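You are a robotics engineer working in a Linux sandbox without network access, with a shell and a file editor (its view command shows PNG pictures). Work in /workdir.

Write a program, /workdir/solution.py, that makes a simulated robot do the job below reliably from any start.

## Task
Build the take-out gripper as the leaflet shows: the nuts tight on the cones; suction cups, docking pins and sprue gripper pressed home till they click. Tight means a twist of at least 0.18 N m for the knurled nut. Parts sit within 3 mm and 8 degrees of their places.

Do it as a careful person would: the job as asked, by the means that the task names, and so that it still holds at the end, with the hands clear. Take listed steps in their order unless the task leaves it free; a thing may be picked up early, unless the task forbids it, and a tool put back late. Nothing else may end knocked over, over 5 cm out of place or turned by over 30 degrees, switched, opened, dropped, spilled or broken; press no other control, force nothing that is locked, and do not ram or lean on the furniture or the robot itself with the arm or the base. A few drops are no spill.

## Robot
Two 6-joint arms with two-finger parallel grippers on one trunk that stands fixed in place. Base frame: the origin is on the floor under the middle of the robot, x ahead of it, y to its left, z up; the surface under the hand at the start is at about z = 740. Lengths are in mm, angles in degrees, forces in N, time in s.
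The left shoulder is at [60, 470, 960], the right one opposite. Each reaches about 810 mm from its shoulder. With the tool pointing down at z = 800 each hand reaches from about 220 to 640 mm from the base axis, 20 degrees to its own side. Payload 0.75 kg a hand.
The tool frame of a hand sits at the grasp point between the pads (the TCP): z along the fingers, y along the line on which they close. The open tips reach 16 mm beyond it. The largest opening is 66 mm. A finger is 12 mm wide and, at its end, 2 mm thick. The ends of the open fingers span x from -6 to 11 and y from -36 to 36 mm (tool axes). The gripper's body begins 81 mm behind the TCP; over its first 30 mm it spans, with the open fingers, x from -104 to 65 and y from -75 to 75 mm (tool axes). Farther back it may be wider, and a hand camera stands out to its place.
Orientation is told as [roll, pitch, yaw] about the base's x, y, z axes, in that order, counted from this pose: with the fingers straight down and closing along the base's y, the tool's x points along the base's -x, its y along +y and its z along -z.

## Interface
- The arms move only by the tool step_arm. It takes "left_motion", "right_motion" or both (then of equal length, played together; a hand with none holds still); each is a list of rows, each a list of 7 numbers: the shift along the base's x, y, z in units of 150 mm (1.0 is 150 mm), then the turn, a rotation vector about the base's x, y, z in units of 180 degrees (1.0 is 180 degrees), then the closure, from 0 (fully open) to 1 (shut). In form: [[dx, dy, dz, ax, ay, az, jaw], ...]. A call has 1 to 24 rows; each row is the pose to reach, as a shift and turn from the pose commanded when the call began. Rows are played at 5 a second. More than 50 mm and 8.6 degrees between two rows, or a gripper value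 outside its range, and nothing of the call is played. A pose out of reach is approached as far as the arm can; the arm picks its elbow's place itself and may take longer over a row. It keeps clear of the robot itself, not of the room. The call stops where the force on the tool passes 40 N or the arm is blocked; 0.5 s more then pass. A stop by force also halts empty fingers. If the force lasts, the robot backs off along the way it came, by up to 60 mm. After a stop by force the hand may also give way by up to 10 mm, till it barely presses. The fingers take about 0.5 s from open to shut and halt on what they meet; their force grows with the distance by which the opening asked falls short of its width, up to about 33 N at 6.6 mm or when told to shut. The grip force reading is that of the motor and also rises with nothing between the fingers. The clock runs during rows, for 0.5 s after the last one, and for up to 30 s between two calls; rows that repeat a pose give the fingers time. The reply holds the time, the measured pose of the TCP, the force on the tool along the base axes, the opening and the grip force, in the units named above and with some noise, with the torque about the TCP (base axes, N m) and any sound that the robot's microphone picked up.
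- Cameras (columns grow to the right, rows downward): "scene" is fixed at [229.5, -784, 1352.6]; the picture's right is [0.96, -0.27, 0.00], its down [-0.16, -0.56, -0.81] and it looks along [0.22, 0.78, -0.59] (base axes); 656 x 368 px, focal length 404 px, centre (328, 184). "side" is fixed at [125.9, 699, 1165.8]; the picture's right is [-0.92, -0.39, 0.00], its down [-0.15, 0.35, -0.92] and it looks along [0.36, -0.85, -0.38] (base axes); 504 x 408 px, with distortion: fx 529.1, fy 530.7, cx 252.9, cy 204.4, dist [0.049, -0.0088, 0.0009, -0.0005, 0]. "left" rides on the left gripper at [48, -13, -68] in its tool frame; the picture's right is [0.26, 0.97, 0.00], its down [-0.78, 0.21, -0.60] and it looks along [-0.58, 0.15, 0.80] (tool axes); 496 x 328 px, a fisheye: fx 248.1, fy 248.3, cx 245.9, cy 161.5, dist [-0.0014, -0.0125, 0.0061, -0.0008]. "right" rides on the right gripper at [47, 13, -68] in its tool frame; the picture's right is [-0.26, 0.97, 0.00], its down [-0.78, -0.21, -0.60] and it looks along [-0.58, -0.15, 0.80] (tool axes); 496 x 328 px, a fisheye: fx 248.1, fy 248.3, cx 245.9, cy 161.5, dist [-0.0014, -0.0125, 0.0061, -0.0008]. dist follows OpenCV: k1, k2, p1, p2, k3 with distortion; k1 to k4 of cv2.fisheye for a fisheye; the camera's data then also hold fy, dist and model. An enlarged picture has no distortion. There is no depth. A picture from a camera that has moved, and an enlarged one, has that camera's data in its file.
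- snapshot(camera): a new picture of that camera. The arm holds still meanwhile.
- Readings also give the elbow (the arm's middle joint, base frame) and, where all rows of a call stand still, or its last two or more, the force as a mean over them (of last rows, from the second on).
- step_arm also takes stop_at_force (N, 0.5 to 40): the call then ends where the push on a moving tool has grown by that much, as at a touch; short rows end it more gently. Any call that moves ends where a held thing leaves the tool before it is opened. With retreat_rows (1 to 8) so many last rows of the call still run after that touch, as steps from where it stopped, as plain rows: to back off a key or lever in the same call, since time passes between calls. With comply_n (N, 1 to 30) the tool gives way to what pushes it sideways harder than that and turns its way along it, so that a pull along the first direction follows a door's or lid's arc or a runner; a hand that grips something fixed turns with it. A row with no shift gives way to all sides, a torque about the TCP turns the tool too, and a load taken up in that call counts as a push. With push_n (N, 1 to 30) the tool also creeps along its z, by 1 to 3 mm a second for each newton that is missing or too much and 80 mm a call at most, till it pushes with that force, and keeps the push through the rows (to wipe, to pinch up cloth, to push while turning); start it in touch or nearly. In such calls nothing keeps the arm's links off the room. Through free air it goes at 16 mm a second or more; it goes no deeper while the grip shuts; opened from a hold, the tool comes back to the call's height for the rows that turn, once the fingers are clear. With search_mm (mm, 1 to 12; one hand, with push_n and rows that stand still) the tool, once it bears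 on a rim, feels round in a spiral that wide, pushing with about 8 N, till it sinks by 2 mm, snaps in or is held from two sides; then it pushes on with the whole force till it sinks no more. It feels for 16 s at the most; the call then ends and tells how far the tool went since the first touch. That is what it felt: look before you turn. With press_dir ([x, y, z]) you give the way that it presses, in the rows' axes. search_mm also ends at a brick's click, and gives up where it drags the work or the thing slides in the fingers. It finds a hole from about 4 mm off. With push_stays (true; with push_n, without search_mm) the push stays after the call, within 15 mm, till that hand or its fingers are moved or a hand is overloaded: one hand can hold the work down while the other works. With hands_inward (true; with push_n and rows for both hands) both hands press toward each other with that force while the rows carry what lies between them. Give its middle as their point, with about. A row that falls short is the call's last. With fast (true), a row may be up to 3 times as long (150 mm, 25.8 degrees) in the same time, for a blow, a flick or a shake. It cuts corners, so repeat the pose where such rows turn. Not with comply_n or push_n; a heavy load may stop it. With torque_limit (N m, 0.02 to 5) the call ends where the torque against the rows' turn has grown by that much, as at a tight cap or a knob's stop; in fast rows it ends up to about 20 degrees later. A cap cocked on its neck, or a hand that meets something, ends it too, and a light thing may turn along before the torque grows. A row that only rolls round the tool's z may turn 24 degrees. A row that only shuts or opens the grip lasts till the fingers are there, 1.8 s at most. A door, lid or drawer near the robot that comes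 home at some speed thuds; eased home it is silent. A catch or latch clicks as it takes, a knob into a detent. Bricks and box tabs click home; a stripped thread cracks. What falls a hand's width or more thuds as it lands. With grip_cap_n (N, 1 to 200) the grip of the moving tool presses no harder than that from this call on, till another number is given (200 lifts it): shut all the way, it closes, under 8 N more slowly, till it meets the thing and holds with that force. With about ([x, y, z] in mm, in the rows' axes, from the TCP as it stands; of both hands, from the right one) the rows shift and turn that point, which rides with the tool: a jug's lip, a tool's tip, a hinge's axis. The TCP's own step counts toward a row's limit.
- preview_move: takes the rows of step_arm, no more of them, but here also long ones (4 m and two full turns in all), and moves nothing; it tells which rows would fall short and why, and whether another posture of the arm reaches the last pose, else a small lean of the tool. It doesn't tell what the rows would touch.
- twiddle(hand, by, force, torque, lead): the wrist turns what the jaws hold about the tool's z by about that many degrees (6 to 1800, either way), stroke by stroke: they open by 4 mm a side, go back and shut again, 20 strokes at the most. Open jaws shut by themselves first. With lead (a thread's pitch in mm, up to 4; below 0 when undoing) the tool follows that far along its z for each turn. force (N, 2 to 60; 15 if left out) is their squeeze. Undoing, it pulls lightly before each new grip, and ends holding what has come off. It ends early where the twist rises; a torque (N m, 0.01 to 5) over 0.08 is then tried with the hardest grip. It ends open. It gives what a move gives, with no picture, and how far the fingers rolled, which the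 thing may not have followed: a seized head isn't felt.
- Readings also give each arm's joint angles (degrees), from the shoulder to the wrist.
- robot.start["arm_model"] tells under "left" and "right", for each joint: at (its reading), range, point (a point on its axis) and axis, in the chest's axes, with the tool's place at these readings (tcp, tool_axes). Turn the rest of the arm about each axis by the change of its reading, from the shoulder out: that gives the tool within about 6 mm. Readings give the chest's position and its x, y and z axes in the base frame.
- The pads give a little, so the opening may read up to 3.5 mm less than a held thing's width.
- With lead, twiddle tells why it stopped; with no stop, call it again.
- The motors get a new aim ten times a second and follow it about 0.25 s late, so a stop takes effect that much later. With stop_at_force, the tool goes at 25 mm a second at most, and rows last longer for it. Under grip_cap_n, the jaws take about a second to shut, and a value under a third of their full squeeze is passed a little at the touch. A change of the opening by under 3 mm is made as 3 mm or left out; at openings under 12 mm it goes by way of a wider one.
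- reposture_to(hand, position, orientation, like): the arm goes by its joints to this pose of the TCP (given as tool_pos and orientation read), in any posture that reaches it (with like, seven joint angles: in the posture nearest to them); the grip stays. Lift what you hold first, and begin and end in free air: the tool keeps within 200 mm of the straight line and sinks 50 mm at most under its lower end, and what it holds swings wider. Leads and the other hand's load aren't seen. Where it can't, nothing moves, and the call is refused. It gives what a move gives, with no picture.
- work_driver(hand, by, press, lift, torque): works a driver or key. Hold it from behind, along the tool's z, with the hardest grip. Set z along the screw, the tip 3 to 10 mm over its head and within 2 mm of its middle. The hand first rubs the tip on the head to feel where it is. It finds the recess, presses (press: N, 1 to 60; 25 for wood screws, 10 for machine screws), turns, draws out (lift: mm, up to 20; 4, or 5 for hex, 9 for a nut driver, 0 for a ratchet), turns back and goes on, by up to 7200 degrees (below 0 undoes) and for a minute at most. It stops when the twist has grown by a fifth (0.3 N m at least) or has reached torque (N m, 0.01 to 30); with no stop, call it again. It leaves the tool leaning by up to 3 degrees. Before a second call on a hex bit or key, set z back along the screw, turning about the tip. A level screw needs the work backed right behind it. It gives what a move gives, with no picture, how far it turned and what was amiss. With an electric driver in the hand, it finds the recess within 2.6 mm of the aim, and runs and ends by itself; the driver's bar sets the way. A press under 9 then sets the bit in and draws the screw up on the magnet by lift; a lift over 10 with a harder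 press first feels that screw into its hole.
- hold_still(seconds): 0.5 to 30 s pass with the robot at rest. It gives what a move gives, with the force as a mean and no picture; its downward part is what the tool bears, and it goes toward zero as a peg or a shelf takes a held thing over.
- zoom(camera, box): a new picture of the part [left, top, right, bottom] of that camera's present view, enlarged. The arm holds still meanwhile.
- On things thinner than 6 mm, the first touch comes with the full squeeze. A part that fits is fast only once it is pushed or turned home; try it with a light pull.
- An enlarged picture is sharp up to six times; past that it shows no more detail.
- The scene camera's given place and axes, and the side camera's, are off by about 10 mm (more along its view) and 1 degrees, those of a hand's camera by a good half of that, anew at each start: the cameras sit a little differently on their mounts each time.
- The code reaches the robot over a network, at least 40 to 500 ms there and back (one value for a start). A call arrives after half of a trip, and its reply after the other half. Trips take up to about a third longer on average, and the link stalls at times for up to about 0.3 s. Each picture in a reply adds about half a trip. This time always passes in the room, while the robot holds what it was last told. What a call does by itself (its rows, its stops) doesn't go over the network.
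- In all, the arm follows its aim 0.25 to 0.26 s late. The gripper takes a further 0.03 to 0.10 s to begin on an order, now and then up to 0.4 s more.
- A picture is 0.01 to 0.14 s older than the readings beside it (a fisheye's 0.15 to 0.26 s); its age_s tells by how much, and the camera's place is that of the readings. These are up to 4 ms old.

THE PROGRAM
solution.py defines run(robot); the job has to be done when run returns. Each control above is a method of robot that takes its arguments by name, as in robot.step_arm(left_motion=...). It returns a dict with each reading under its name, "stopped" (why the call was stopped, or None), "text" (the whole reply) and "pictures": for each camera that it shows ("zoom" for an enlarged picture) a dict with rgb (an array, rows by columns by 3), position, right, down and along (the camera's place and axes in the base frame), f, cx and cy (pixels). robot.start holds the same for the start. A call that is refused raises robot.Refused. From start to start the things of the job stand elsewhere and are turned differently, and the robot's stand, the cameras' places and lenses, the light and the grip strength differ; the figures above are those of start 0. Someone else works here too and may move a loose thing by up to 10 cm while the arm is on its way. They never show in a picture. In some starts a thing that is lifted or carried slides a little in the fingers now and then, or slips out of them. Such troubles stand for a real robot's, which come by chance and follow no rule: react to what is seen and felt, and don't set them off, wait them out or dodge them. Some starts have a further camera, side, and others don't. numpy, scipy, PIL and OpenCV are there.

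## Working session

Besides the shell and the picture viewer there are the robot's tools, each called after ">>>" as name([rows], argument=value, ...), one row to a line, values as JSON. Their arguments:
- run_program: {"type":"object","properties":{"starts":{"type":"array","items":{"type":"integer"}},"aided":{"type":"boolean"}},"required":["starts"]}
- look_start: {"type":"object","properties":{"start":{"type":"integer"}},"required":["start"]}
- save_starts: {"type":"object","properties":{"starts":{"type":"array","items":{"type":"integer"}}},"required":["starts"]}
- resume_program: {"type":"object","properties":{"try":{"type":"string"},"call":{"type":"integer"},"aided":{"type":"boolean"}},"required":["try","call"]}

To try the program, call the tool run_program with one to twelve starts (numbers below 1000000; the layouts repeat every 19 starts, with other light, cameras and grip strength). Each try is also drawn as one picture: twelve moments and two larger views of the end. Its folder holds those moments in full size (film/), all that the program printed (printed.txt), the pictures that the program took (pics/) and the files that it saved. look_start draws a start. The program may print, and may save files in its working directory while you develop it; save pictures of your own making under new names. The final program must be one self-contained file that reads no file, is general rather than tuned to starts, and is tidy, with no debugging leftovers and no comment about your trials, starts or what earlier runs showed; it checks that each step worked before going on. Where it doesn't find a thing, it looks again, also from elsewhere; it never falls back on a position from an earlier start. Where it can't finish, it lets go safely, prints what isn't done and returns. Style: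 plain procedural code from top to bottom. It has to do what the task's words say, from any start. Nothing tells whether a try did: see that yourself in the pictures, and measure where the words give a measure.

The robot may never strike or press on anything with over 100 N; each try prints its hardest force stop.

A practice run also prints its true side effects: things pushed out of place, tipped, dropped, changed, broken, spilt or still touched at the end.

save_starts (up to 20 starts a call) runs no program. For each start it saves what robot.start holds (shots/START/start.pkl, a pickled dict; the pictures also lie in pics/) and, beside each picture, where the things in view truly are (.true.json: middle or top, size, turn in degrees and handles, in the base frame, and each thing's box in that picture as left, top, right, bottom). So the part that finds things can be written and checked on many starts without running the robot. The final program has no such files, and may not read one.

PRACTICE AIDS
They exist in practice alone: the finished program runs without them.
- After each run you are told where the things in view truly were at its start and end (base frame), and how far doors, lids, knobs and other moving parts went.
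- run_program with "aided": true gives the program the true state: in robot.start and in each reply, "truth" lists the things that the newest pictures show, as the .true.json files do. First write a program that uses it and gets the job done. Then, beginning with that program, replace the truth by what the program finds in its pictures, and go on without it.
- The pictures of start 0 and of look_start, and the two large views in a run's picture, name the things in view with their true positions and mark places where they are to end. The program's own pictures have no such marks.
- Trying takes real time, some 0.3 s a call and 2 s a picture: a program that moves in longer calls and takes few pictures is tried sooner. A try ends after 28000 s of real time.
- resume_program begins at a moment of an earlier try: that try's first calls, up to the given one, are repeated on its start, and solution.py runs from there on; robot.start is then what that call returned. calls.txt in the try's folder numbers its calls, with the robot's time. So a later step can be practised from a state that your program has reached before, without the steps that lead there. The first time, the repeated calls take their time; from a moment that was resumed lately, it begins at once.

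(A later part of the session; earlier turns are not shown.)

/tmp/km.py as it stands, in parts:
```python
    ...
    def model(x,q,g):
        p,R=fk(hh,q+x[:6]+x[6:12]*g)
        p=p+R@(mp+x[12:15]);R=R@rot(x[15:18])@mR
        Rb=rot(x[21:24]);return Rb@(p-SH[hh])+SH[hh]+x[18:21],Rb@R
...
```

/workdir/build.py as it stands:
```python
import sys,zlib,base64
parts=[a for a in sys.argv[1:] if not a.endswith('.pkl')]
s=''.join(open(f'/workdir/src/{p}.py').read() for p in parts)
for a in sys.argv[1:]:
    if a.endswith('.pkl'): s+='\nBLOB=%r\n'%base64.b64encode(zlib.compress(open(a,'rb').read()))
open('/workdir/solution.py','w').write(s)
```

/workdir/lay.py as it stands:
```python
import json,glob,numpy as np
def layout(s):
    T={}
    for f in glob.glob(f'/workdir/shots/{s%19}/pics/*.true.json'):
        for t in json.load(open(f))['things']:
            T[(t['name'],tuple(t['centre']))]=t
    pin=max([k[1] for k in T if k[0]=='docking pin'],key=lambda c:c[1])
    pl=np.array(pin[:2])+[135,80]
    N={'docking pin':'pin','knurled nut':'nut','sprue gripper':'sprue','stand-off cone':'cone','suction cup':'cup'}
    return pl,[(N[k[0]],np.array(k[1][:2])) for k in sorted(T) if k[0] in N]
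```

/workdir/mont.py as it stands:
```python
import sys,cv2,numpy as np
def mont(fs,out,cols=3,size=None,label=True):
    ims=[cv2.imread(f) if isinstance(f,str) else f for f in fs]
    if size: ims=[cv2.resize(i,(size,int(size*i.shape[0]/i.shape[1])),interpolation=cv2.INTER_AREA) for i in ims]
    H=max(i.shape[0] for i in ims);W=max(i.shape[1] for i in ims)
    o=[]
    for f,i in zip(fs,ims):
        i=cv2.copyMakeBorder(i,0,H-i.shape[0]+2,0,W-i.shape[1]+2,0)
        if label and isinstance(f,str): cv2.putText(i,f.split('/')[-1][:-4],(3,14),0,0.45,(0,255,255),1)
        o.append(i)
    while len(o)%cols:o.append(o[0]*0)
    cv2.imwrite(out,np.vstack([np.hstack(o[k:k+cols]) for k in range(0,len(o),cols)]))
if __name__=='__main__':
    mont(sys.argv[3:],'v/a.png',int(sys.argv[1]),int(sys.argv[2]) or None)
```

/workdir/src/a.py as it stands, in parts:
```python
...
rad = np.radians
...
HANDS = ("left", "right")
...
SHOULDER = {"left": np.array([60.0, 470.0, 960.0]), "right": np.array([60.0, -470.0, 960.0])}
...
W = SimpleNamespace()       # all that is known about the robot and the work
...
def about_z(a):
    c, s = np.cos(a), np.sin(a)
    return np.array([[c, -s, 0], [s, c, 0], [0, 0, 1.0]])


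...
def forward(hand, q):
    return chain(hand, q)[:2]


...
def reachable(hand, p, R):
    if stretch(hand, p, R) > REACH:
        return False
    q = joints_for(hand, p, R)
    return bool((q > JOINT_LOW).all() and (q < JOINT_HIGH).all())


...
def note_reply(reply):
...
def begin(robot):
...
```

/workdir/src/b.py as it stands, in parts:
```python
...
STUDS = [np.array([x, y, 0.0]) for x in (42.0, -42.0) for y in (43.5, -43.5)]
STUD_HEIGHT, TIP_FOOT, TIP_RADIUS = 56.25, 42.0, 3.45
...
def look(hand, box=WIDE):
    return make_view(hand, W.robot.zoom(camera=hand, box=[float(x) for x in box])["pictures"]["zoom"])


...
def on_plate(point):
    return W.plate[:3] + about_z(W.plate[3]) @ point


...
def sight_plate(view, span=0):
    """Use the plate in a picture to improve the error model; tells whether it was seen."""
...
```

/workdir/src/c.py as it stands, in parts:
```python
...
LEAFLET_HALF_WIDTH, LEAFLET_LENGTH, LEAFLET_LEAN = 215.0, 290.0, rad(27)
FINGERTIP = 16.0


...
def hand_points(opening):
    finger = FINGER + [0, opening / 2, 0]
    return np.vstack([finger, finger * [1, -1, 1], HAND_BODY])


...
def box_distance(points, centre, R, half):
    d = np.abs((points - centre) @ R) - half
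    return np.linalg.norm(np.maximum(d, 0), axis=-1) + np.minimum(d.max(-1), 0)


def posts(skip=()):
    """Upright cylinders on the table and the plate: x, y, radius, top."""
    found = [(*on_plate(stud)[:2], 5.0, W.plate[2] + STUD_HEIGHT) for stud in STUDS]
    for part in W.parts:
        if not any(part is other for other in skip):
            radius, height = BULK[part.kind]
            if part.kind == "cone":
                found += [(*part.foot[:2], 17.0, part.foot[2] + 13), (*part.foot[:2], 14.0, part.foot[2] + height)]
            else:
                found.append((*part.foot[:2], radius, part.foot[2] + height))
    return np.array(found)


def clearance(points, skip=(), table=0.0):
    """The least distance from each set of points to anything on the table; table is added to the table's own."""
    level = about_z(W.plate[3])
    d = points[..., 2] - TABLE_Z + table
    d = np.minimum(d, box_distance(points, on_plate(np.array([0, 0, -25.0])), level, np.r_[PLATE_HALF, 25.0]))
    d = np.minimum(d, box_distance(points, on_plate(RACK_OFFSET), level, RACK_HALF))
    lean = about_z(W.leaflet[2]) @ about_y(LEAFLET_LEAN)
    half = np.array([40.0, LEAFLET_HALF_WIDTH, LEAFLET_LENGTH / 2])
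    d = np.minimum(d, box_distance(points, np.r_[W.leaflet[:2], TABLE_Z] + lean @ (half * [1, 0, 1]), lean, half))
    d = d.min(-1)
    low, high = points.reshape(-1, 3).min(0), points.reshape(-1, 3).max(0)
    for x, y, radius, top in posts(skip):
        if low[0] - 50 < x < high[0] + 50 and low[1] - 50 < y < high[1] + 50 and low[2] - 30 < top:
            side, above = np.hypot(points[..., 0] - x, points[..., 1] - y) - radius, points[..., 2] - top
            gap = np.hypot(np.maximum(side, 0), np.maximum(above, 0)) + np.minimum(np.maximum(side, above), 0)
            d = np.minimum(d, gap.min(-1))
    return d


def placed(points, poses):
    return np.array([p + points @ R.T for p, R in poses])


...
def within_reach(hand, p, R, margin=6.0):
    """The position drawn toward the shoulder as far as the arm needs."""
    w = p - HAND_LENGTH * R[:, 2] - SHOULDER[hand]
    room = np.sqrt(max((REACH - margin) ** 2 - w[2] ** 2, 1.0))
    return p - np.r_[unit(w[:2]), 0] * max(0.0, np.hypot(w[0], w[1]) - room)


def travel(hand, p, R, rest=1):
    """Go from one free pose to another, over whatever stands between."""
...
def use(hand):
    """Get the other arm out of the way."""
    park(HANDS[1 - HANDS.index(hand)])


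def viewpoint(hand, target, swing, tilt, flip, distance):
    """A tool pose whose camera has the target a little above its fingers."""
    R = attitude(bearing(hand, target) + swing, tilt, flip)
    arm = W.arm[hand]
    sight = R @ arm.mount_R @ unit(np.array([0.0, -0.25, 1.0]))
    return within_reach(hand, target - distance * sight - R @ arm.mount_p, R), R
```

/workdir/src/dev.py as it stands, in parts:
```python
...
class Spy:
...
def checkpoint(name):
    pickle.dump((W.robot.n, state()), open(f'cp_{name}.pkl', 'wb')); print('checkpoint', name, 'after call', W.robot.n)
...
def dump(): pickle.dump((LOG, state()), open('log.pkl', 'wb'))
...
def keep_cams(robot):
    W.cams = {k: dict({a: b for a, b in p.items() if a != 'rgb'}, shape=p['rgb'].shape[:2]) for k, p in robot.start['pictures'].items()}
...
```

View /workdir/v/a.png

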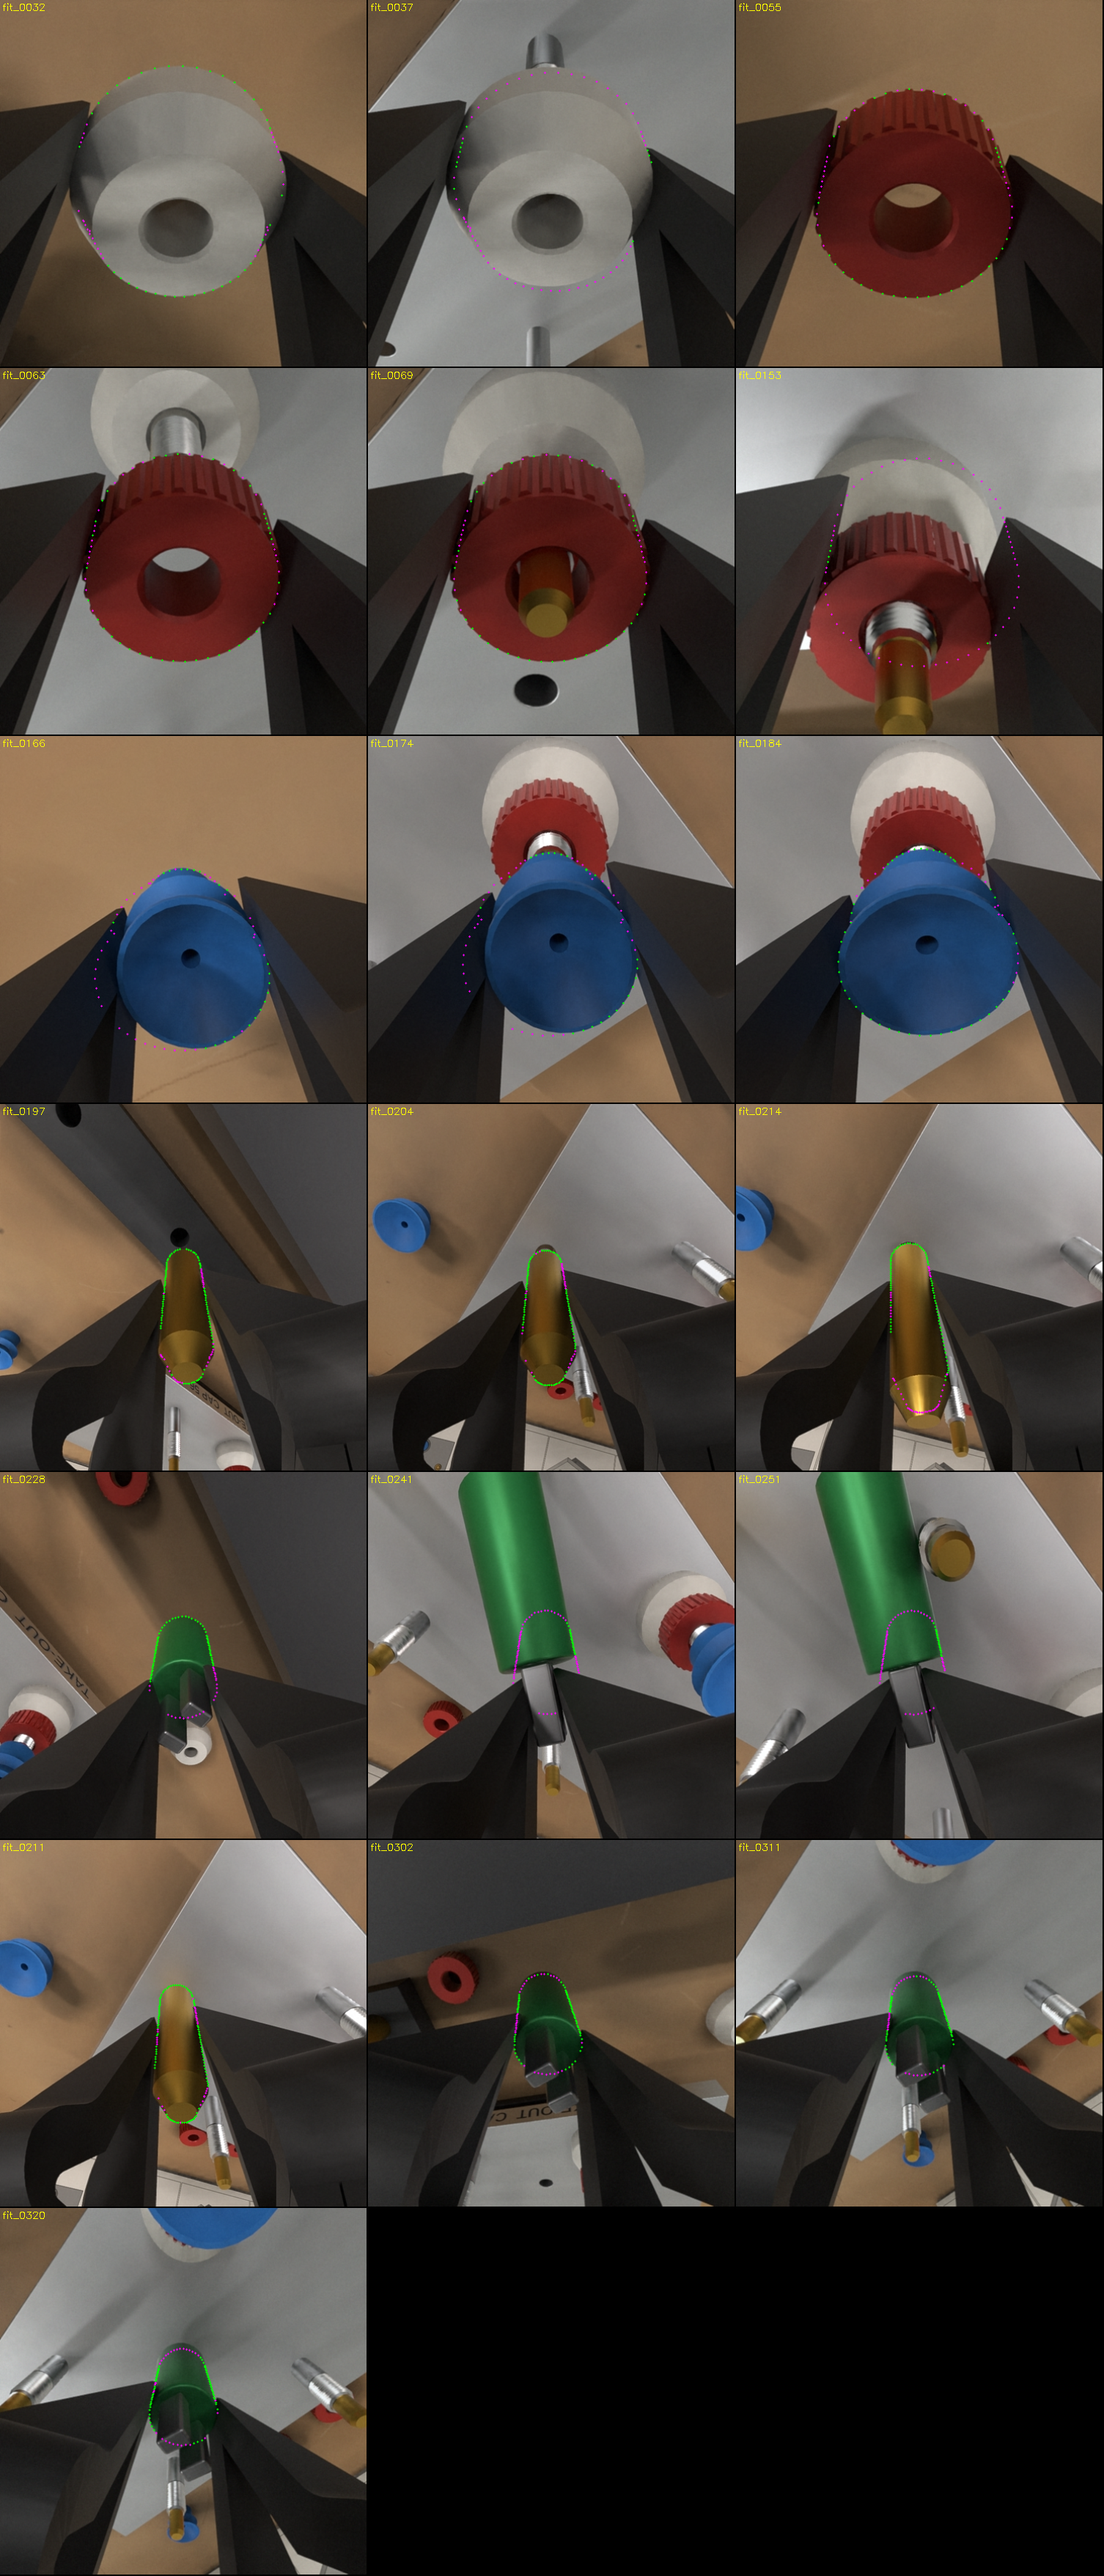

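```bash
cd /workdir; grep -h -v "| *$" runs/00[6-9]_start10/texts.txt | grep -v preview | cut -c1-420 | grep -v " zoom " | head -30; grep -h " zoom " runs/009_start10/texts.txt | head -3 | cut -c1-500; python3 - <<'E'
from lay import layout
import numpy as np
for s in range(19):
    pl,P=layout(s)
    print(s,pl,len(P),' '.join(f"{k[:2]}({x[0]:.0f},{x[1]:.0f})" for k,x in P if k!='pin'))
E
```

```text
70 twiddle t=192.8 twiddle {'hand': 'left', 'by': 720, 'force': 15, 'torque': 0.25, 'lead': 1.5} stopped=None | fingers rolled: 211.0 / strokes: 4
72 twiddle t=265.4 twiddle {'hand': 'left', 'by': 720, 'force': 15, 'torque': 0.25, 'lead': 1.5} stopped=None | fingers rolled: 187.0 / strokes: 4
74 twiddle t=296.1 twiddle {'hand': 'left', 'by': 720, 'force': 15, 'torque': 0.25, 'lead': 1.5} stopped=the force on the tool changed by as much as was asked; the commanded pose is now the measured one | stopped: the force on the tool changed by as much as was asked; the commanded pose is now the measured one / fingers rolled: 0.0 / strokes: 0
138 shut t=337.1 step_arm {'left_motion': (9, [0.0163, 0.0202, -0.0051, 0.0326, 0.0322, -0.3799, 1.0]), 'torque_limit': 0.3} stopped=stopped in row 8 (left hand): the torque grew by the amount asked; the commanded pose is now the measured one | stopped in row 8 (left hand): the torque grew by the amount asked; the commanded pose is now the measured one
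181 down 34.25 t=410.8 step_arm {'right_motion': (5, [0.0007, 0.0002, -0.0267, -0.0, -0.0, -0.0002, 1.0])} stopped=None | heard: snap
222 over t=479.1 step_arm {'right_motion': (8, [-0.0536, 0.0145, -0.3887, 0.0001, 0.0008, 0.0023, 0.4545])} stopped=None | right hand out of reach, approached as far as the arm can: row 4 (row 4: the arm would meet the robot's body; short by 6.0 mm and 0.0 degrees)
223 down t=480.3 step_arm {'right_motion': (2, [-0.0132, -0.0066, -0.1774, -0.0014, -0.0002, 0.0008, 0.4545])} stopped=None | right hand out of reach, approached as far as the arm can: row 1 (row 1: the arm would meet the robot's body; short by 27.0 mm and 0.0 degrees)
224 down t=481.5 step_arm {'right_motion': (2, [-0.0096, -0.0084, -0.1146, -0.0007, -0.0002, 0.0005, 0.4545])} stopped=None | right hand out of reach, approached as far as the arm can: row 1 (row 1: the arm would meet the robot's body; short by 17.0 mm and 0.0 degrees)
225 down t=482.8 step_arm {'right_motion': (2, [-0.0087, -0.01, -0.0975, -0.0003, -0.0003, 0.0004, 0.4545])} stopped=None | right hand out of reach, approached as far as the arm can: row 1 (row 1: the arm would meet the robot's body; short by 15.0 mm and 0.0 degrees)
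229 to plate t=490.2 step_arm {'right_motion': (12, [1.0134, -0.2546, -0.084, -0.0179, 0.0053, -0.0933, 1.0])} stopped=None | right hand out of reach, approached as far as the arm can: row 5 (row 5: the arm is stretched; short by 31.0 mm and 3.0 degrees)
210 push 9 t=459.0 step_arm {'right_motion': (4, [0.0084, 0.0069, -0.0238, -0.0003, -0.0003, 0.0001, 1.0])} stopped=None | heard: snap
296 over t=534.8 step_arm {'left_motion': (8, [-0.0768, 0.0147, -0.4143, 0.0011, 0.0067, -0.0029, 0.4545])} stopped=None | left hand out of reach, approached as far as the arm can: row 5 (row 5: the arm would meet the robot's body; short by 6.0 mm and 0.0 degrees)
297 down t=536.0 step_arm {'left_motion': (2, [-0.0144, -0.017, -0.2598, -0.0102, 0.0011, 0.0067, 0.4545])} stopped=None | left hand out of reach, approached as far as the arm can: row 1 (row 1: the arm would meet the robot's body; short by 39.0 mm and 2.0 degrees)
298 down t=537.2 step_arm {'left_motion': (2, [-0.0131, -0.0183, -0.2585, -0.0105, 0.0007, 0.0067, 0.4545])} stopped=None | left hand out of reach, approached as far as the arm can: row 1 (row 1: the arm would meet the robot's body; short by 39.0 mm and 2.0 degrees)
299 down t=538.4 step_arm {'left_motion': (2, [-0.0124, -0.019, -0.2572, -0.0105, 0.0007, 0.0067, 0.4545])} stopped=None | left hand out of reach, approached as far as the arm can: row 1 (row 1: the arm would meet the robot's body; short by 39.0 mm and 2.0 degrees)
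211 push 12 t=None zoom {'camera': 'right', 'box': [118.96387575229929, 0.0, 385.179015222306, 266.21513947000676]} stopped=None | 1.38 times; it has an f, cx and cy of its own
215 up t=None zoom {'camera': 'right', 'box': [70.0, 0.0, 420.0, 250.0]} stopped=None | 0.94 times; it has an f, cx and cy of its own
219 top t=None zoom {'camera': 'right', 'box': [182.29369952470705, 51.585145261347094, 320.95733734107665, 190.2487830777167]} stopped=None | 3.24 times; it has an f, cx and cy of its own
0 [455. -60.] 15 nu(338,92) nu(377,-307) nu(394,240) nu(489,278) sp(388,-202) co(269,-59) co(339,-5) co(447,83) co(544,-21) cu(284,-378) cu(441,-408) cu(474,-216) cu(547,-176)
1 [405. 140.] 15 nu(306,343) nu(382,448) nu(464,379) nu(505,141) sp(339,-165) co(251,343) co(315,227) co(388,299) co(456,275) cu(219,-33) cu(367,-71) cu(442,-4) cu(510,-14)
2 [405. 140.] 15 nu(283,332) nu(291,416) nu(405,306) nu(520,124) sp(343,-143) co(287,474) co(494,331) co(518,192) co(552,493) cu(308,221) cu(408,-69) cu(500,47) cu(523,-188)
3 [505. -60.] 15 nu(347,-8) nu(401,201) nu(416,44) nu(564,158) sp(641,-278) co(392,-89) co(412,290) co(614,63) co(659,273) cu(320,-113) cu(461,-209) cu(484,-371) cu(618,-141)
4 [455. -60.] 15 nu(298,-3) nu(357,131) nu(412,78) nu(571,4) sp(472,-292) co(264,92) co(381,213) co(458,188) co(600,186) cu(356,-15) cu(376,-338) cu(462,-386) cu(534,-254)
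5 [455. -10.] 15 nu(295,93) nu(383,144) nu(547,173) nu(594,88) sp(352,-251) co(331,22) co(353,241) co(424,317) co(474,215) cu(469,-330) cu(495,-162) cu(519,-321) cu(565,-38)
6 [ 355. -110.] 15 nu(222,-35) nu(222,183) nu(294,247) nu(471,167) sp(371,-272) co(206,59) co(360,166) co(457,-206) co(457,-67) cu(273,-228) cu(304,26) cu(312,-384) cu(454,-425)
7 [555.  90.] 15 nu(368,10) nu(457,333) nu(519,365) nu(551,477) sp(594,-59) co(494,273) co(577,242) co(643,139) co(710,383) cu(473,-179) cu(530,-81) cu(571,-256) cu(625,-125)
8 [ 455. -110.] 15 nu(299,-110) nu(332,171) nu(360,-38) nu(407,131) sp(373,-102) co(478,59) co(490,152) co(547,-39) co(580,208) cu(395,-362) cu(414,-308) cu(514,-248) cu(570,-292)
9 [505. -60.] 15 nu(408,209) nu(419,135) nu(592,101) nu(597,-109) sp(328,62) co(346,161) co(398,73) co(423,358) co(478,189) cu(351,-72) cu(467,-246) cu(477,-398) cu(587,-193)
10 [355. -10.] 15 nu(204,-36) nu(430,172) nu(458,42) nu(470,-8) sp(207,20) co(263,133) co(277,316) co(283,205) co(375,267) cu(236,-360) cu(352,-261) cu(397,-183) cu(473,-114)
11 [505. -10.] 15 nu(334,-20) nu(369,92) nu(392,188) nu(608,35) sp(532,-335) co(399,258) co(454,183) co(505,267) co(553,173) cu(457,-331) cu(460,-149) cu(518,-274) cu(567,-163)
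12 [405. -60.] 15 nu(228,-206) nu(305,-7) nu(441,123) nu(526,178) sp(372,-309) co(243,16) co(329,168) co(434,181) co(609,166) cu(335,-232) cu(367,-398) cu(436,-253) cu(523,-102)
13 [ 455. -110.] 15 nu(276,-269) nu(391,179) nu(397,238) nu(505,221) sp(428,-278) co(297,39) co(356,-120) co(397,60) co(511,97) cu(429,-442) cu(441,-360) cu(485,-271) cu(571,-194)
14 [455.  40.] 15 nu(296,152) nu(388,-102) nu(479,298) nu(601,85) sp(275,-4) co(419,348) co(583,-20) co(589,149) co(633,322) cu(346,-285) cu(466,-139) cu(539,-136) cu(566,-330)
15 [555. -10.] 15 nu(399,-32) nu(403,45) nu(431,105) nu(571,241) sp(579,-167) co(418,175) co(512,225) co(515,142) co(610,138) cu(459,-362) cu(472,-148) cu(493,-228) cu(625,-143)
16 [505.  40.] 15 nu(384,120) nu(405,244) nu(521,427) nu(596,288) sp(595,-219) co(344,298) co(543,216) co(590,367) co(610,157) cu(325,-222) cu(397,-261) cu(517,-178) cu(604,7)
17 [405. -10.] 15 nu(291,172) nu(391,327) nu(512,-10) nu(518,102) sp(385,121) co(289,243) co(411,-152) co(445,372) co(452,283) cu(304,-263) cu(342,-336) cu(487,-128) cu(517,-69)
18 [505.  40.] 15 nu(399,407) nu(422,260) nu(494,228) nu(495,289) sp(502,-175) co(342,87) co(399,184) co(422,37) co(560,195) cu(454,-196) cu(527,-315) cu(550,-140) cu(598,-246)
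```

```bash
cd /workdir; python3 mont.py 4 400 runs/006_start10/pics/0{04,06,09,11,15,19,21,24,26,30,33,43}_zoom.png
```

```text
(no output)
```

View /workdir/v/a.png

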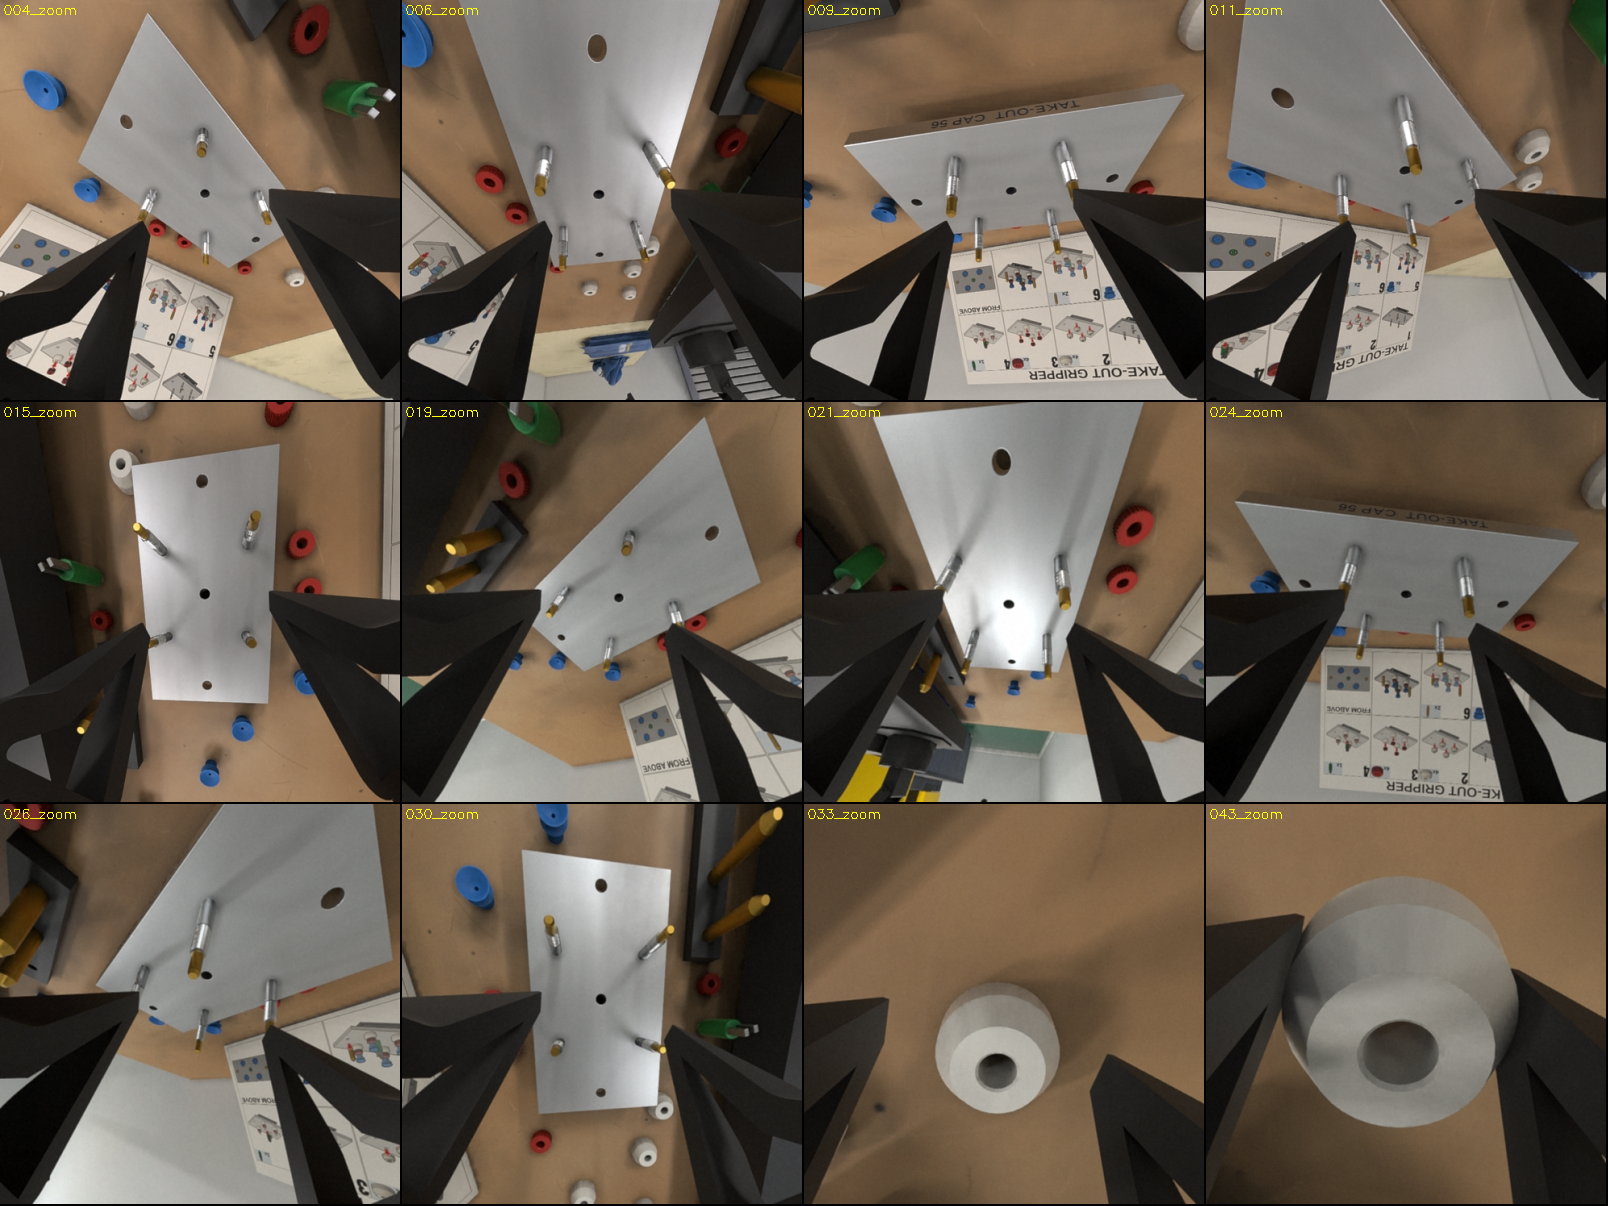

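```bash
cd /workdir; python3 - <<'E'
import re
s=open('src/c.py').read()
s=s.replace('''FINGERTIP = 16.0
''','''DECK_CENTRE, DECK_HALF = np.array([-30.0, 0.0, 670.0]), np.array([200.0, 620.0, 200.0])
FINGERTIP = 16.0
''')
s=s.replace('''    found = [(*on_plate(stud)[:2], 5.0, W.plate[2] + STUD_HEIGHT) for stud in STUDS]
''','''    found = [(*on_plate(stud)[:2], 5.0, W.plate[2] + STUD_HEIGHT) for stud in STUDS]
    found += [(*shoulder[:2], 85.0, 1020.0) for shoulder in SHOULDER.values()]
''')
s=s.replace('''    lean = about_z(W.leaflet[2])''','''    d = np.minimum(d, box_distance(points, DECK_CENTRE, np.eye(3), DECK_HALF))
    lean = about_z(W.leaflet[2])''')
s=s.replace("if low[0] - 50 < x < high[0] + 50 and low[1] - 50 < y < high[1] + 50 and low[2] - 30 < top:","if low[2] - 30 < top and (np.abs((low + high)[:2] / 2 - (x, y)) < (high - low)[:2] / 2 + radius + 30).all():")
open('src/c.py','w').write(s)
E
cat > src/x3.py <<'E'
def take_over(hand):
    arm = W.arm[hand]
    p, R = forward(hand, arm.q)
    angles = Rotation.from_matrix(R @ np.diag([-1.0, 1.0, -1.0])).as_euler("xyz", degrees=True)
    arm.command = arm.q.copy()
    note_reply(W.robot.reposture_to(hand=hand, position=p.tolist(), orientation=angles.tolist(), like=W.reply[hand + "_joint angles"]))
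def go_view(hand, target, swing, tilt, flip, d):
    p, R = viewpoint(hand, target, rad(swing) * -np.sign(SHOULDER[hand][1]), rad(tilt), flip, d)
    for _ in range(15):
        if clearance(placed(hand_points(66), [(p, R)]))[0] > 25 and p[2] > 870: break
        p = within_reach(hand, p + [0, 0, 10], R)
    if not reachable(hand, p, R): print('unreachable view', hand, target, swing, tilt, flip, d); return None
    travel(hand, p, R, rest=2); return look(hand)
def run(robot):
    robot = Spy(robot)
    try:
        begin(robot); keep_cams(robot); W.plate = np.array([455., 0, 790, 0]); W.leaflet = np.array([800., 0, 0])
        for h in HANDS: take_over(h)
        for h in ('right', 'left'):
            use(h); W.tag = 'find'; v = go_view(h, W.plate[:3], -15, 0, 0, 380); ok = sight_plate(v, 180 if h == 'right' else 70)
            print(h, 'first', ok, ok and (int(v.fitted.edges.good.sum()), len(v.fitted.edges.good)), W.plate)
            if not ok: return
            W.leaflet = np.array([W.plate[0] + 150, W.plate[1], 0.]); W.tag = 'cal'
            for i, (sw, tilt, flip, d) in enumerate([(0, 5, 0, 230), (50, 15, 0, 190), (-50, 25, 0, 190), (0, 35, 0, 170), (45, 30, 1, 200)]):
                v = go_view(h, W.plate[:3], sw, tilt, flip, d)
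                if v is None: continue
                ok = sight_plate(v, 60 if i < 3 else 0)
                print(h, i, ok, ok and (int(v.fitted.edges.good.sum()), len(v.fitted.edges.good)), W.plate, np.degrees(W.arm[h].model[:6]), W.arm[h].model[8:11], W.arm[h].model[14:], W.sightings[-1].miss[:3])
            sg = np.sign(SHOULDER[h][1]); W.tag = 'survey'
            for x, y, sw in ((290, 110, 0), (570, 110, 20), (570, 350, 0), (320, 350, 0)):
                go_view(h, np.array([x, sg * y, 750.]), sw, 0, 0, 290)
        checkpoint('cal')
    except Exception: print_exc(file=sys.stdout)
    finally: dump()
E
python3 build.py a b c dev xlib x3; python3 -c "import solution"
```

```text
(no output)
```

>>> run_program(starts=[19,20,21,22,23,24,25,26,27,28,29,30])

```text
start 19: the program ran to its end; ended at 84 s after 44 calls; force stops 0; side effects: none; picture: runs/010_start19/film.png
truly, at the start (base frame, mm): stand-off cone middle [544.0, -21.0, 751.0], turned 9.0 degrees; stand-off cone middle [269.0, -59.0, 751.0], turned -110.0 degrees; stand-off cone middle [339.0, -5.0, 751.0], turned 125.0 degrees; stand-off cone middle [447.0, 83.0, 751.0], turned 43.0 degrees; knurled nut middle [338.0, 92.0, 747.0], turned 1.0 degrees; suction cup middle [284.0, -378.0, 753.0], turned 76.0 degrees; knurled nut middle [489.0, 278.0, 747.0], turned -138.0 degrees; suction cup middle [441.0, -408.0, 753.0], turned -148.0 degrees; knurled nut middle [394.0, 240.0, 747.0], turned -170.0 degrees; suction cup middle [474.0, -216.0, 753.0], turned 97.0 degrees; knurled nut middle [377.0, -307.0, 747.0], turned -78.0 degrees; suction cup middle [547.0, -176.0, 753.0], turned 80.0 degrees; docking pin middle [320.0, -140.0, 786.0], turned -90.0 degrees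; docking pin middle [320.0, -200.0, 786.0], turned -90.0 degrees; sprue gripper middle [388.0, -202.0, 780.0], turned -132.0 degrees
truly, at the end (base frame, mm): stand-off cone middle [544.0, -21.0, 751.0], turned 9.0 degrees; stand-off cone middle [269.0, -59.0, 751.0], turned -110.0 degrees; stand-off cone middle [339.0, -5.0, 751.0], turned 125.0 degrees; stand-off cone middle [447.0, 83.0, 751.0], turned 43.0 degrees; knurled nut middle [338.0, 92.0, 747.0], turned 1.0 degrees; suction cup middle [284.0, -378.0, 753.0], turned 76.0 degrees; knurled nut middle [489.0, 278.0, 747.0], turned -138.0 degrees; suction cup middle [441.0, -408.0, 753.0], turned -148.0 degrees; knurled nut middle [394.0, 240.0, 747.0], turned -170.0 degrees; suction cup middle [474.0, -216.0, 753.0], turned 97.0 degrees; knurled nut middle [377.0, -307.0, 747.0], turned -78.0 degrees; suction cup middle [547.0, -176.0, 753.0], turned 80.0 degrees; docking pin middle [320.0, -140.0, 786.0], turned -90.0 degrees; docking pin middle [320.0, -200.0, 786.0], turned -90.0 degrees; sprue gripper middle [388.0, -202.0, 780.0], turned -132.0 degrees
right first True (249, 298) [449.56 -47.86 790.09   0.03]
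right 0 True (245, 286) [451.44 -44.8  790.24   0.  ] [-0.08  0.32 -0.56  2.65 -0.84  2.33] [-5.55 -0.53  1.71] [ 0.   -0.   -0.54] [-0.19 -0.05 -0.04]
right 1 True (247, 286) [453.63 -52.41 790.27   0.01] [-0.14  0.1  -0.01  2.65 -0.79  2.03] [-3.92 -6.98  1.15] [-0.   0.  -0.6] [0.1  0.02 0.01]
right 2 True (282, 303) [453.88 -53.02 790.14   0.01] [-0.21  0.17 -0.13  2.6  -0.63  1.84] [-3.6  -6.91  1.72] [-0.    0.   -0.32] [0.01 0.1  0.18]
right 3 True (226, 256) [454.06 -53.13 790.05   0.01] [-0.21  0.29 -0.22  2.58 -0.61  1.84] [-3.37 -6.93  2.36] [-0.    0.   -0.11] [-0.11  0.17 -0.17]
right 4 True (279, 324) [453.16 -54.49 789.97   0.01] [-0.21 -0.19  0.16  2.58 -0.67  1.83] [-2.72 -7.12  3.35] [-0.    0.    0.06] [-0.05  0.14 -0.03]
left first True (256, 303) [457.43 -58.28 789.78  -0.  ]
left 0 True (249, 302) [458.92 -60.34 789.76  -0.  ] [ 1.36  0.01  0.33 -2.55  1.43 -1.37] [ 1.64 -0.9  -3.69] [0.02 0.3  0.67] [-0.2   0.24 -0.29]
left 1 True (274, 308) [455.27 -57.32 790.     0.  ] [ 1.45  0.22  0.03 -2.46  1.82 -1.78] [ 5.18 -3.74 -3.34] [0.09 0.62 0.01] [ 0.07 -0.02  0.18]
left 2 True (291, 313) [455.02 -57.89 790.18   0.  ] [ 1.32  0.37 -0.2  -2.45  1.82 -1.94] [ 5.31 -3.35 -3.84] [ 0.08  1.28 -0.4 ] [-0.22  0.19 -0.86]
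left 3 True (233, 299) [454.97 -58.16 789.94   0.  ] [ 1.3   0.46 -0.39 -2.49  1.86 -1.98] [ 5.37 -3.37 -3.31] [0.08 1.6  0.35] [ 0.13  0.09 -0.03]
left 4 True (266, 312) [454.69 -57.94 789.69   0.01] [ 1.3   0.45 -0.24 -2.53  1.77 -2.02] [ 5.79 -3.44 -2.39] [0.09 1.69 1.08] [0.02 0.01 0.27]
checkpoint cal after call 44

start 20: the program ran to its end; ended at 76 s after 44 calls; force stops 0; side effects: none; picture: runs/010_start20/film.png
truly, at the start (base frame, mm): stand-off cone middle [251.0, 343.0, 751.0], turned 173.0 degrees; stand-off cone middle [388.0, 299.0, 751.0], turned 169.0 degrees; stand-off cone middle [315.0, 227.0, 751.0], turned 123.0 degrees; stand-off cone middle [456.0, 275.0, 751.0], turned 7.0 degrees; knurled nut middle [382.0, 448.0, 747.0], turned -163.0 degrees; suction cup middle [367.0, -71.0, 753.0], turned -23.0 degrees; knurled nut middle [505.0, 141.0, 747.0], turned -120.0 degrees; suction cup middle [510.0, -14.0, 753.0], turned 2.0 degrees; knurled nut middle [306.0, 343.0, 747.0], turned 57.0 degrees; suction cup middle [442.0, -4.0, 753.0], turned 154.0 degrees; knurled nut middle [464.0, 379.0, 747.0], turned -118.0 degrees; suction cup middle [219.0, -33.0, 753.0], turned 49.0 degrees; docking pin middle [270.0, 60.0, 786.0], turned -90.0 degrees; docking pin middle [270.0, 0.0, 786.0], turned -90.0 degrees; sprue gripper middle [339.0, -165.0, 780.0], turned 59.0 degrees; leaflet middle [690.0, 75.0, 873.0], turned -95.0 degrees
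truly, at the end (base frame, mm): stand-off cone middle [251.0, 343.0, 751.0], turned 173.0 degrees; stand-off cone middle [388.0, 299.0, 751.0], turned 169.0 degrees; stand-off cone middle [315.0, 227.0, 751.0], turned 123.0 degrees; stand-off cone middle [456.0, 275.0, 751.0], turned 7.0 degrees; knurled nut middle [382.0, 448.0, 747.0], turned -163.0 degrees; suction cup middle [367.0, -71.0, 753.0], turned -23.0 degrees; knurled nut middle [505.0, 141.0, 747.0], turned -120.0 degrees; suction cup middle [510.0, -14.0, 753.0], turned 2.0 degrees; knurled nut middle [306.0, 343.0, 747.0], turned 57.0 degrees; suction cup middle [442.0, -4.0, 753.0], turned 154.0 degrees; knurled nut middle [464.0, 379.0, 747.0], turned -118.0 degrees; suction cup middle [219.0, -33.0, 753.0], turned 49.0 degrees; docking pin middle [270.0, 60.0, 786.0], turned -90.0 degrees; docking pin middle [270.0, 0.0, 786.0], turned -90.0 degrees; sprue gripper middle [339.0, -165.0, 780.0], turned 59.0 degrees
right first True (133, 147) [407.64 136.11 789.97  -0.01]
right 0 True (281, 312) [400.63 133.05 789.86  -0.01] [ 0.17 -0.21  0.38 -0.68  0.95 -0.36] [ 1.98  0.64 -1.65] [ 0.  -0.   0.3] [0.13 0.04 0.15]
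right 1 True (228, 272) [403.25 135.49 789.83   0.  ] [-0.02 -0.12  0.07 -0.88  1.16 -0.99] [-1.09  0.82 -1.73] [-0.    0.    0.38] [-0.02  0.03  0.01]
right 2 True (223, 253) [404.46 136.86 789.82   0.  ] [-0.04  0.12 -0.37 -0.85  1.2  -1.06] [-1.53  0.09 -2.28] [-0.   0.   0.4] [-0.01 -0.36 -0.65]
right 3 True (243, 267) [404.65 136.82 789.78   0.  ] [-0.02  0.16 -0.39 -0.9   1.22 -1.04] [-1.32  0.14 -1.69] [-0.    0.    0.49] [-0.29 -0.02 -0.34]
right 4 True (261, 290) [404.54 136.29 789.59   0.  ] [-0.03 -0.   -0.22 -0.93  1.17 -1.05] [-0.9   0.08 -1.11] [-0.    0.    0.93] [-0.14  0.22 -0.02]
left first True (284, 326) [409.05 134.27 789.66  -0.01]
left 0 True (263, 317) [409.94 133.9  789.72  -0.01] [-0.64  0.49 -0.52 -0.39 -1.9  -1.65] [-2.59 -2.05  1.97] [-0.12 -0.61 -0.46] [-0.07 -0.09 -0.01]
left 1 True (267, 307) [410.08 133.95 789.74  -0.01] [-0.61  0.44 -0.5  -0.35 -1.86 -1.61] [-2.87 -2.09  2.37] [-0.12 -0.74 -0.53] [ 0.02 -0.01  0.05]
left 2 True (282, 305) [409.52 135.11 789.66  -0.01] [-0.41  0.17 -0.38 -0.35 -1.68 -1.49] [-2.12 -2.81  3.71] [-0.09 -1.52 -0.37] [ 0.   -0.08 -0.09]
left 3 True (241, 300) [409.39 135.44 789.81  -0.01] [-0.37  0.04 -0.28 -0.35 -1.68 -1.45] [-2.1  -2.77  3.33] [-0.09 -1.78 -0.84] [-0.03  0.06 -0.04]
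left 4 True (262, 310) [409.14 135.19 790.22  -0.01] [-0.44 -0.14 -0.33 -0.36 -1.48 -1.49] [-2.15 -2.93  2.88] [-0.09 -1.45 -1.99] [-0.27 -0.28  0.22]
checkpoint cal after call 44

start 21: the program ran to its end; ended at 75 s after 44 calls; force stops 0; side effects: none; picture: runs/010_start21/film.png
truly, at the start (base frame, mm): stand-off cone middle [494.0, 331.0, 751.0], turned 143.0 degrees; stand-off cone middle [287.0, 474.0, 751.0], turned 78.0 degrees; stand-off cone middle [552.0, 493.0, 751.0], turned -163.0 degrees; stand-off cone middle [518.0, 192.0, 751.0], turned 74.0 degrees; knurled nut middle [291.0, 416.0, 747.0], turned -50.0 degrees; suction cup middle [500.0, 47.0, 753.0], turned 91.0 degrees; knurled nut middle [283.0, 332.0, 747.0], turned 17.0 degrees; suction cup middle [308.0, 221.0, 753.0], turned -153.0 degrees; knurled nut middle [405.0, 306.0, 747.0], turned -48.0 degrees; suction cup middle [523.0, -188.0, 753.0], turned 103.0 degrees; knurled nut middle [520.0, 124.0, 747.0], turned -157.0 degrees; suction cup middle [408.0, -69.0, 753.0], turned -65.0 degrees; docking pin middle [270.0, 60.0, 786.0], turned -90.0 degrees; docking pin middle [270.0, 0.0, 786.0], turned -90.0 degrees; sprue gripper middle [343.0, -143.0, 780.0], turned 123.0 degrees
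truly, at the end (base frame, mm): stand-off cone middle [494.0, 331.0, 751.0], turned 143.0 degrees; stand-off cone middle [287.0, 474.0, 751.0], turned 78.0 degrees; stand-off cone middle [552.0, 493.0, 751.0], turned -163.0 degrees; stand-off cone middle [518.0, 192.0, 751.0], turned 74.0 degrees; knurled nut middle [291.0, 416.0, 747.0], turned -50.0 degrees; suction cup middle [500.0, 47.0, 753.0], turned 91.0 degrees; knurled nut middle [283.0, 332.0, 747.0], turned 17.0 degrees; suction cup middle [308.0, 221.0, 753.0], turned -153.0 degrees; knurled nut middle [405.0, 306.0, 747.0], turned -48.0 degrees; suction cup middle [523.0, -188.0, 753.0], turned 103.0 degrees; knurled nut middle [520.0, 124.0, 747.0], turned -157.0 degrees; suction cup middle [408.0, -69.0, 753.0], turned -65.0 degrees; docking pin middle [270.0, 60.0, 786.0], turned -90.0 degrees; docking pin middle [270.0, 0.0, 786.0], turned -90.0 degrees; sprue gripper middle [343.0, -143.0, 780.0], turned 123.0 degrees
right first True (145, 154) [406.85 139.07 790.05  -0.01]
right 0 True (288, 318) [409.9  136.21 790.08  -0.02] [ 0.43  0.01 -0.11 -2.63 -0.24 -0.  ] [-1.79 -0.81  1.13] [-0.    0.   -0.19] [-0.02  0.02 -0.01]
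right 1 True (223, 249) [408.76 134.98 789.96  -0.02] [ 0.38 -0.15  0.37 -2.57  0.12 -0.15] [-2.65 -0.63  0.5 ] [ 0.  -0.   0.1] [0.17 0.04 0.18]
right 2 True (217, 245) [410.34 134.43 789.85  -0.01] [ 0.26  0.27  0.04 -2.64  0.28 -0.53] [-2.44 -1.43 -1.  ] [-0.    0.    0.34] [-0.08 -0.05 -0.36]
right 3 True (223, 256) [411.09 134.57 789.78  -0.01] [ 0.22  0.34 -0.05 -2.7   0.28 -0.67] [-2.42 -1.66 -0.72] [-0.   0.   0.5] [-0.11 -0.09 -0.21]
right 4 True (269, 291) [411.28 134.04 789.66  -0.01] [ 0.2   0.23  0.05 -2.74  0.26 -0.72] [-2.09 -1.9  -0.27] [-0.    0.    0.76] [-0.26  0.18  0.04]
left first True (281, 324) [401.69 140.08 789.55   0.01]
left 0 True (253, 291) [407.94 136.86 789.4   -0.  ] [-1.19  0.63 -0.89  4.26 -0.99  1.61] [-0.23 -3.77 -3.84] [-0.07 -0.77  0.69] [-0.23 -0.08 -0.08]
left 1 True (276, 304) [407.38 137.97 789.28  -0.  ] [-1.83  0.39 -0.05  4.38 -1.7   1.01] [-1.55  1.53 -4.88] [-0.11 -1.47  0.98] [ 0.07 -0.06  0.13]
left 2 True (269, 291) [410.12 137.26 789.29  -0.01] [-1.62  0.81 -0.44  4.43 -1.52  1.43] [-1.91  2.42 -5.09] [-0.13 -2.28  0.88] [-0.2   0.1  -0.29]
left 3 True (227, 286) [409.24 138.23 789.71  -0.01] [-1.56  0.29 -0.14  4.41 -1.55  1.42] [-1.82  2.3  -6.14] [-0.11 -2.77 -0.37] [-0.15  0.07 -0.07]
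left 4 True (272, 310) [408.58 138.74 789.43  -0.  ] [-1.56  0.25  0.03  4.39 -1.62  1.36] [-1.34  2.21 -5.61] [-0.1  -2.87  0.43] [ 0.07 -0.08  0.35]
checkpoint cal after call 44

start 22: the program ran to its end; ended at 73 s after 44 calls; force stops 0; side effects: none; picture: runs/010_start22/film.png
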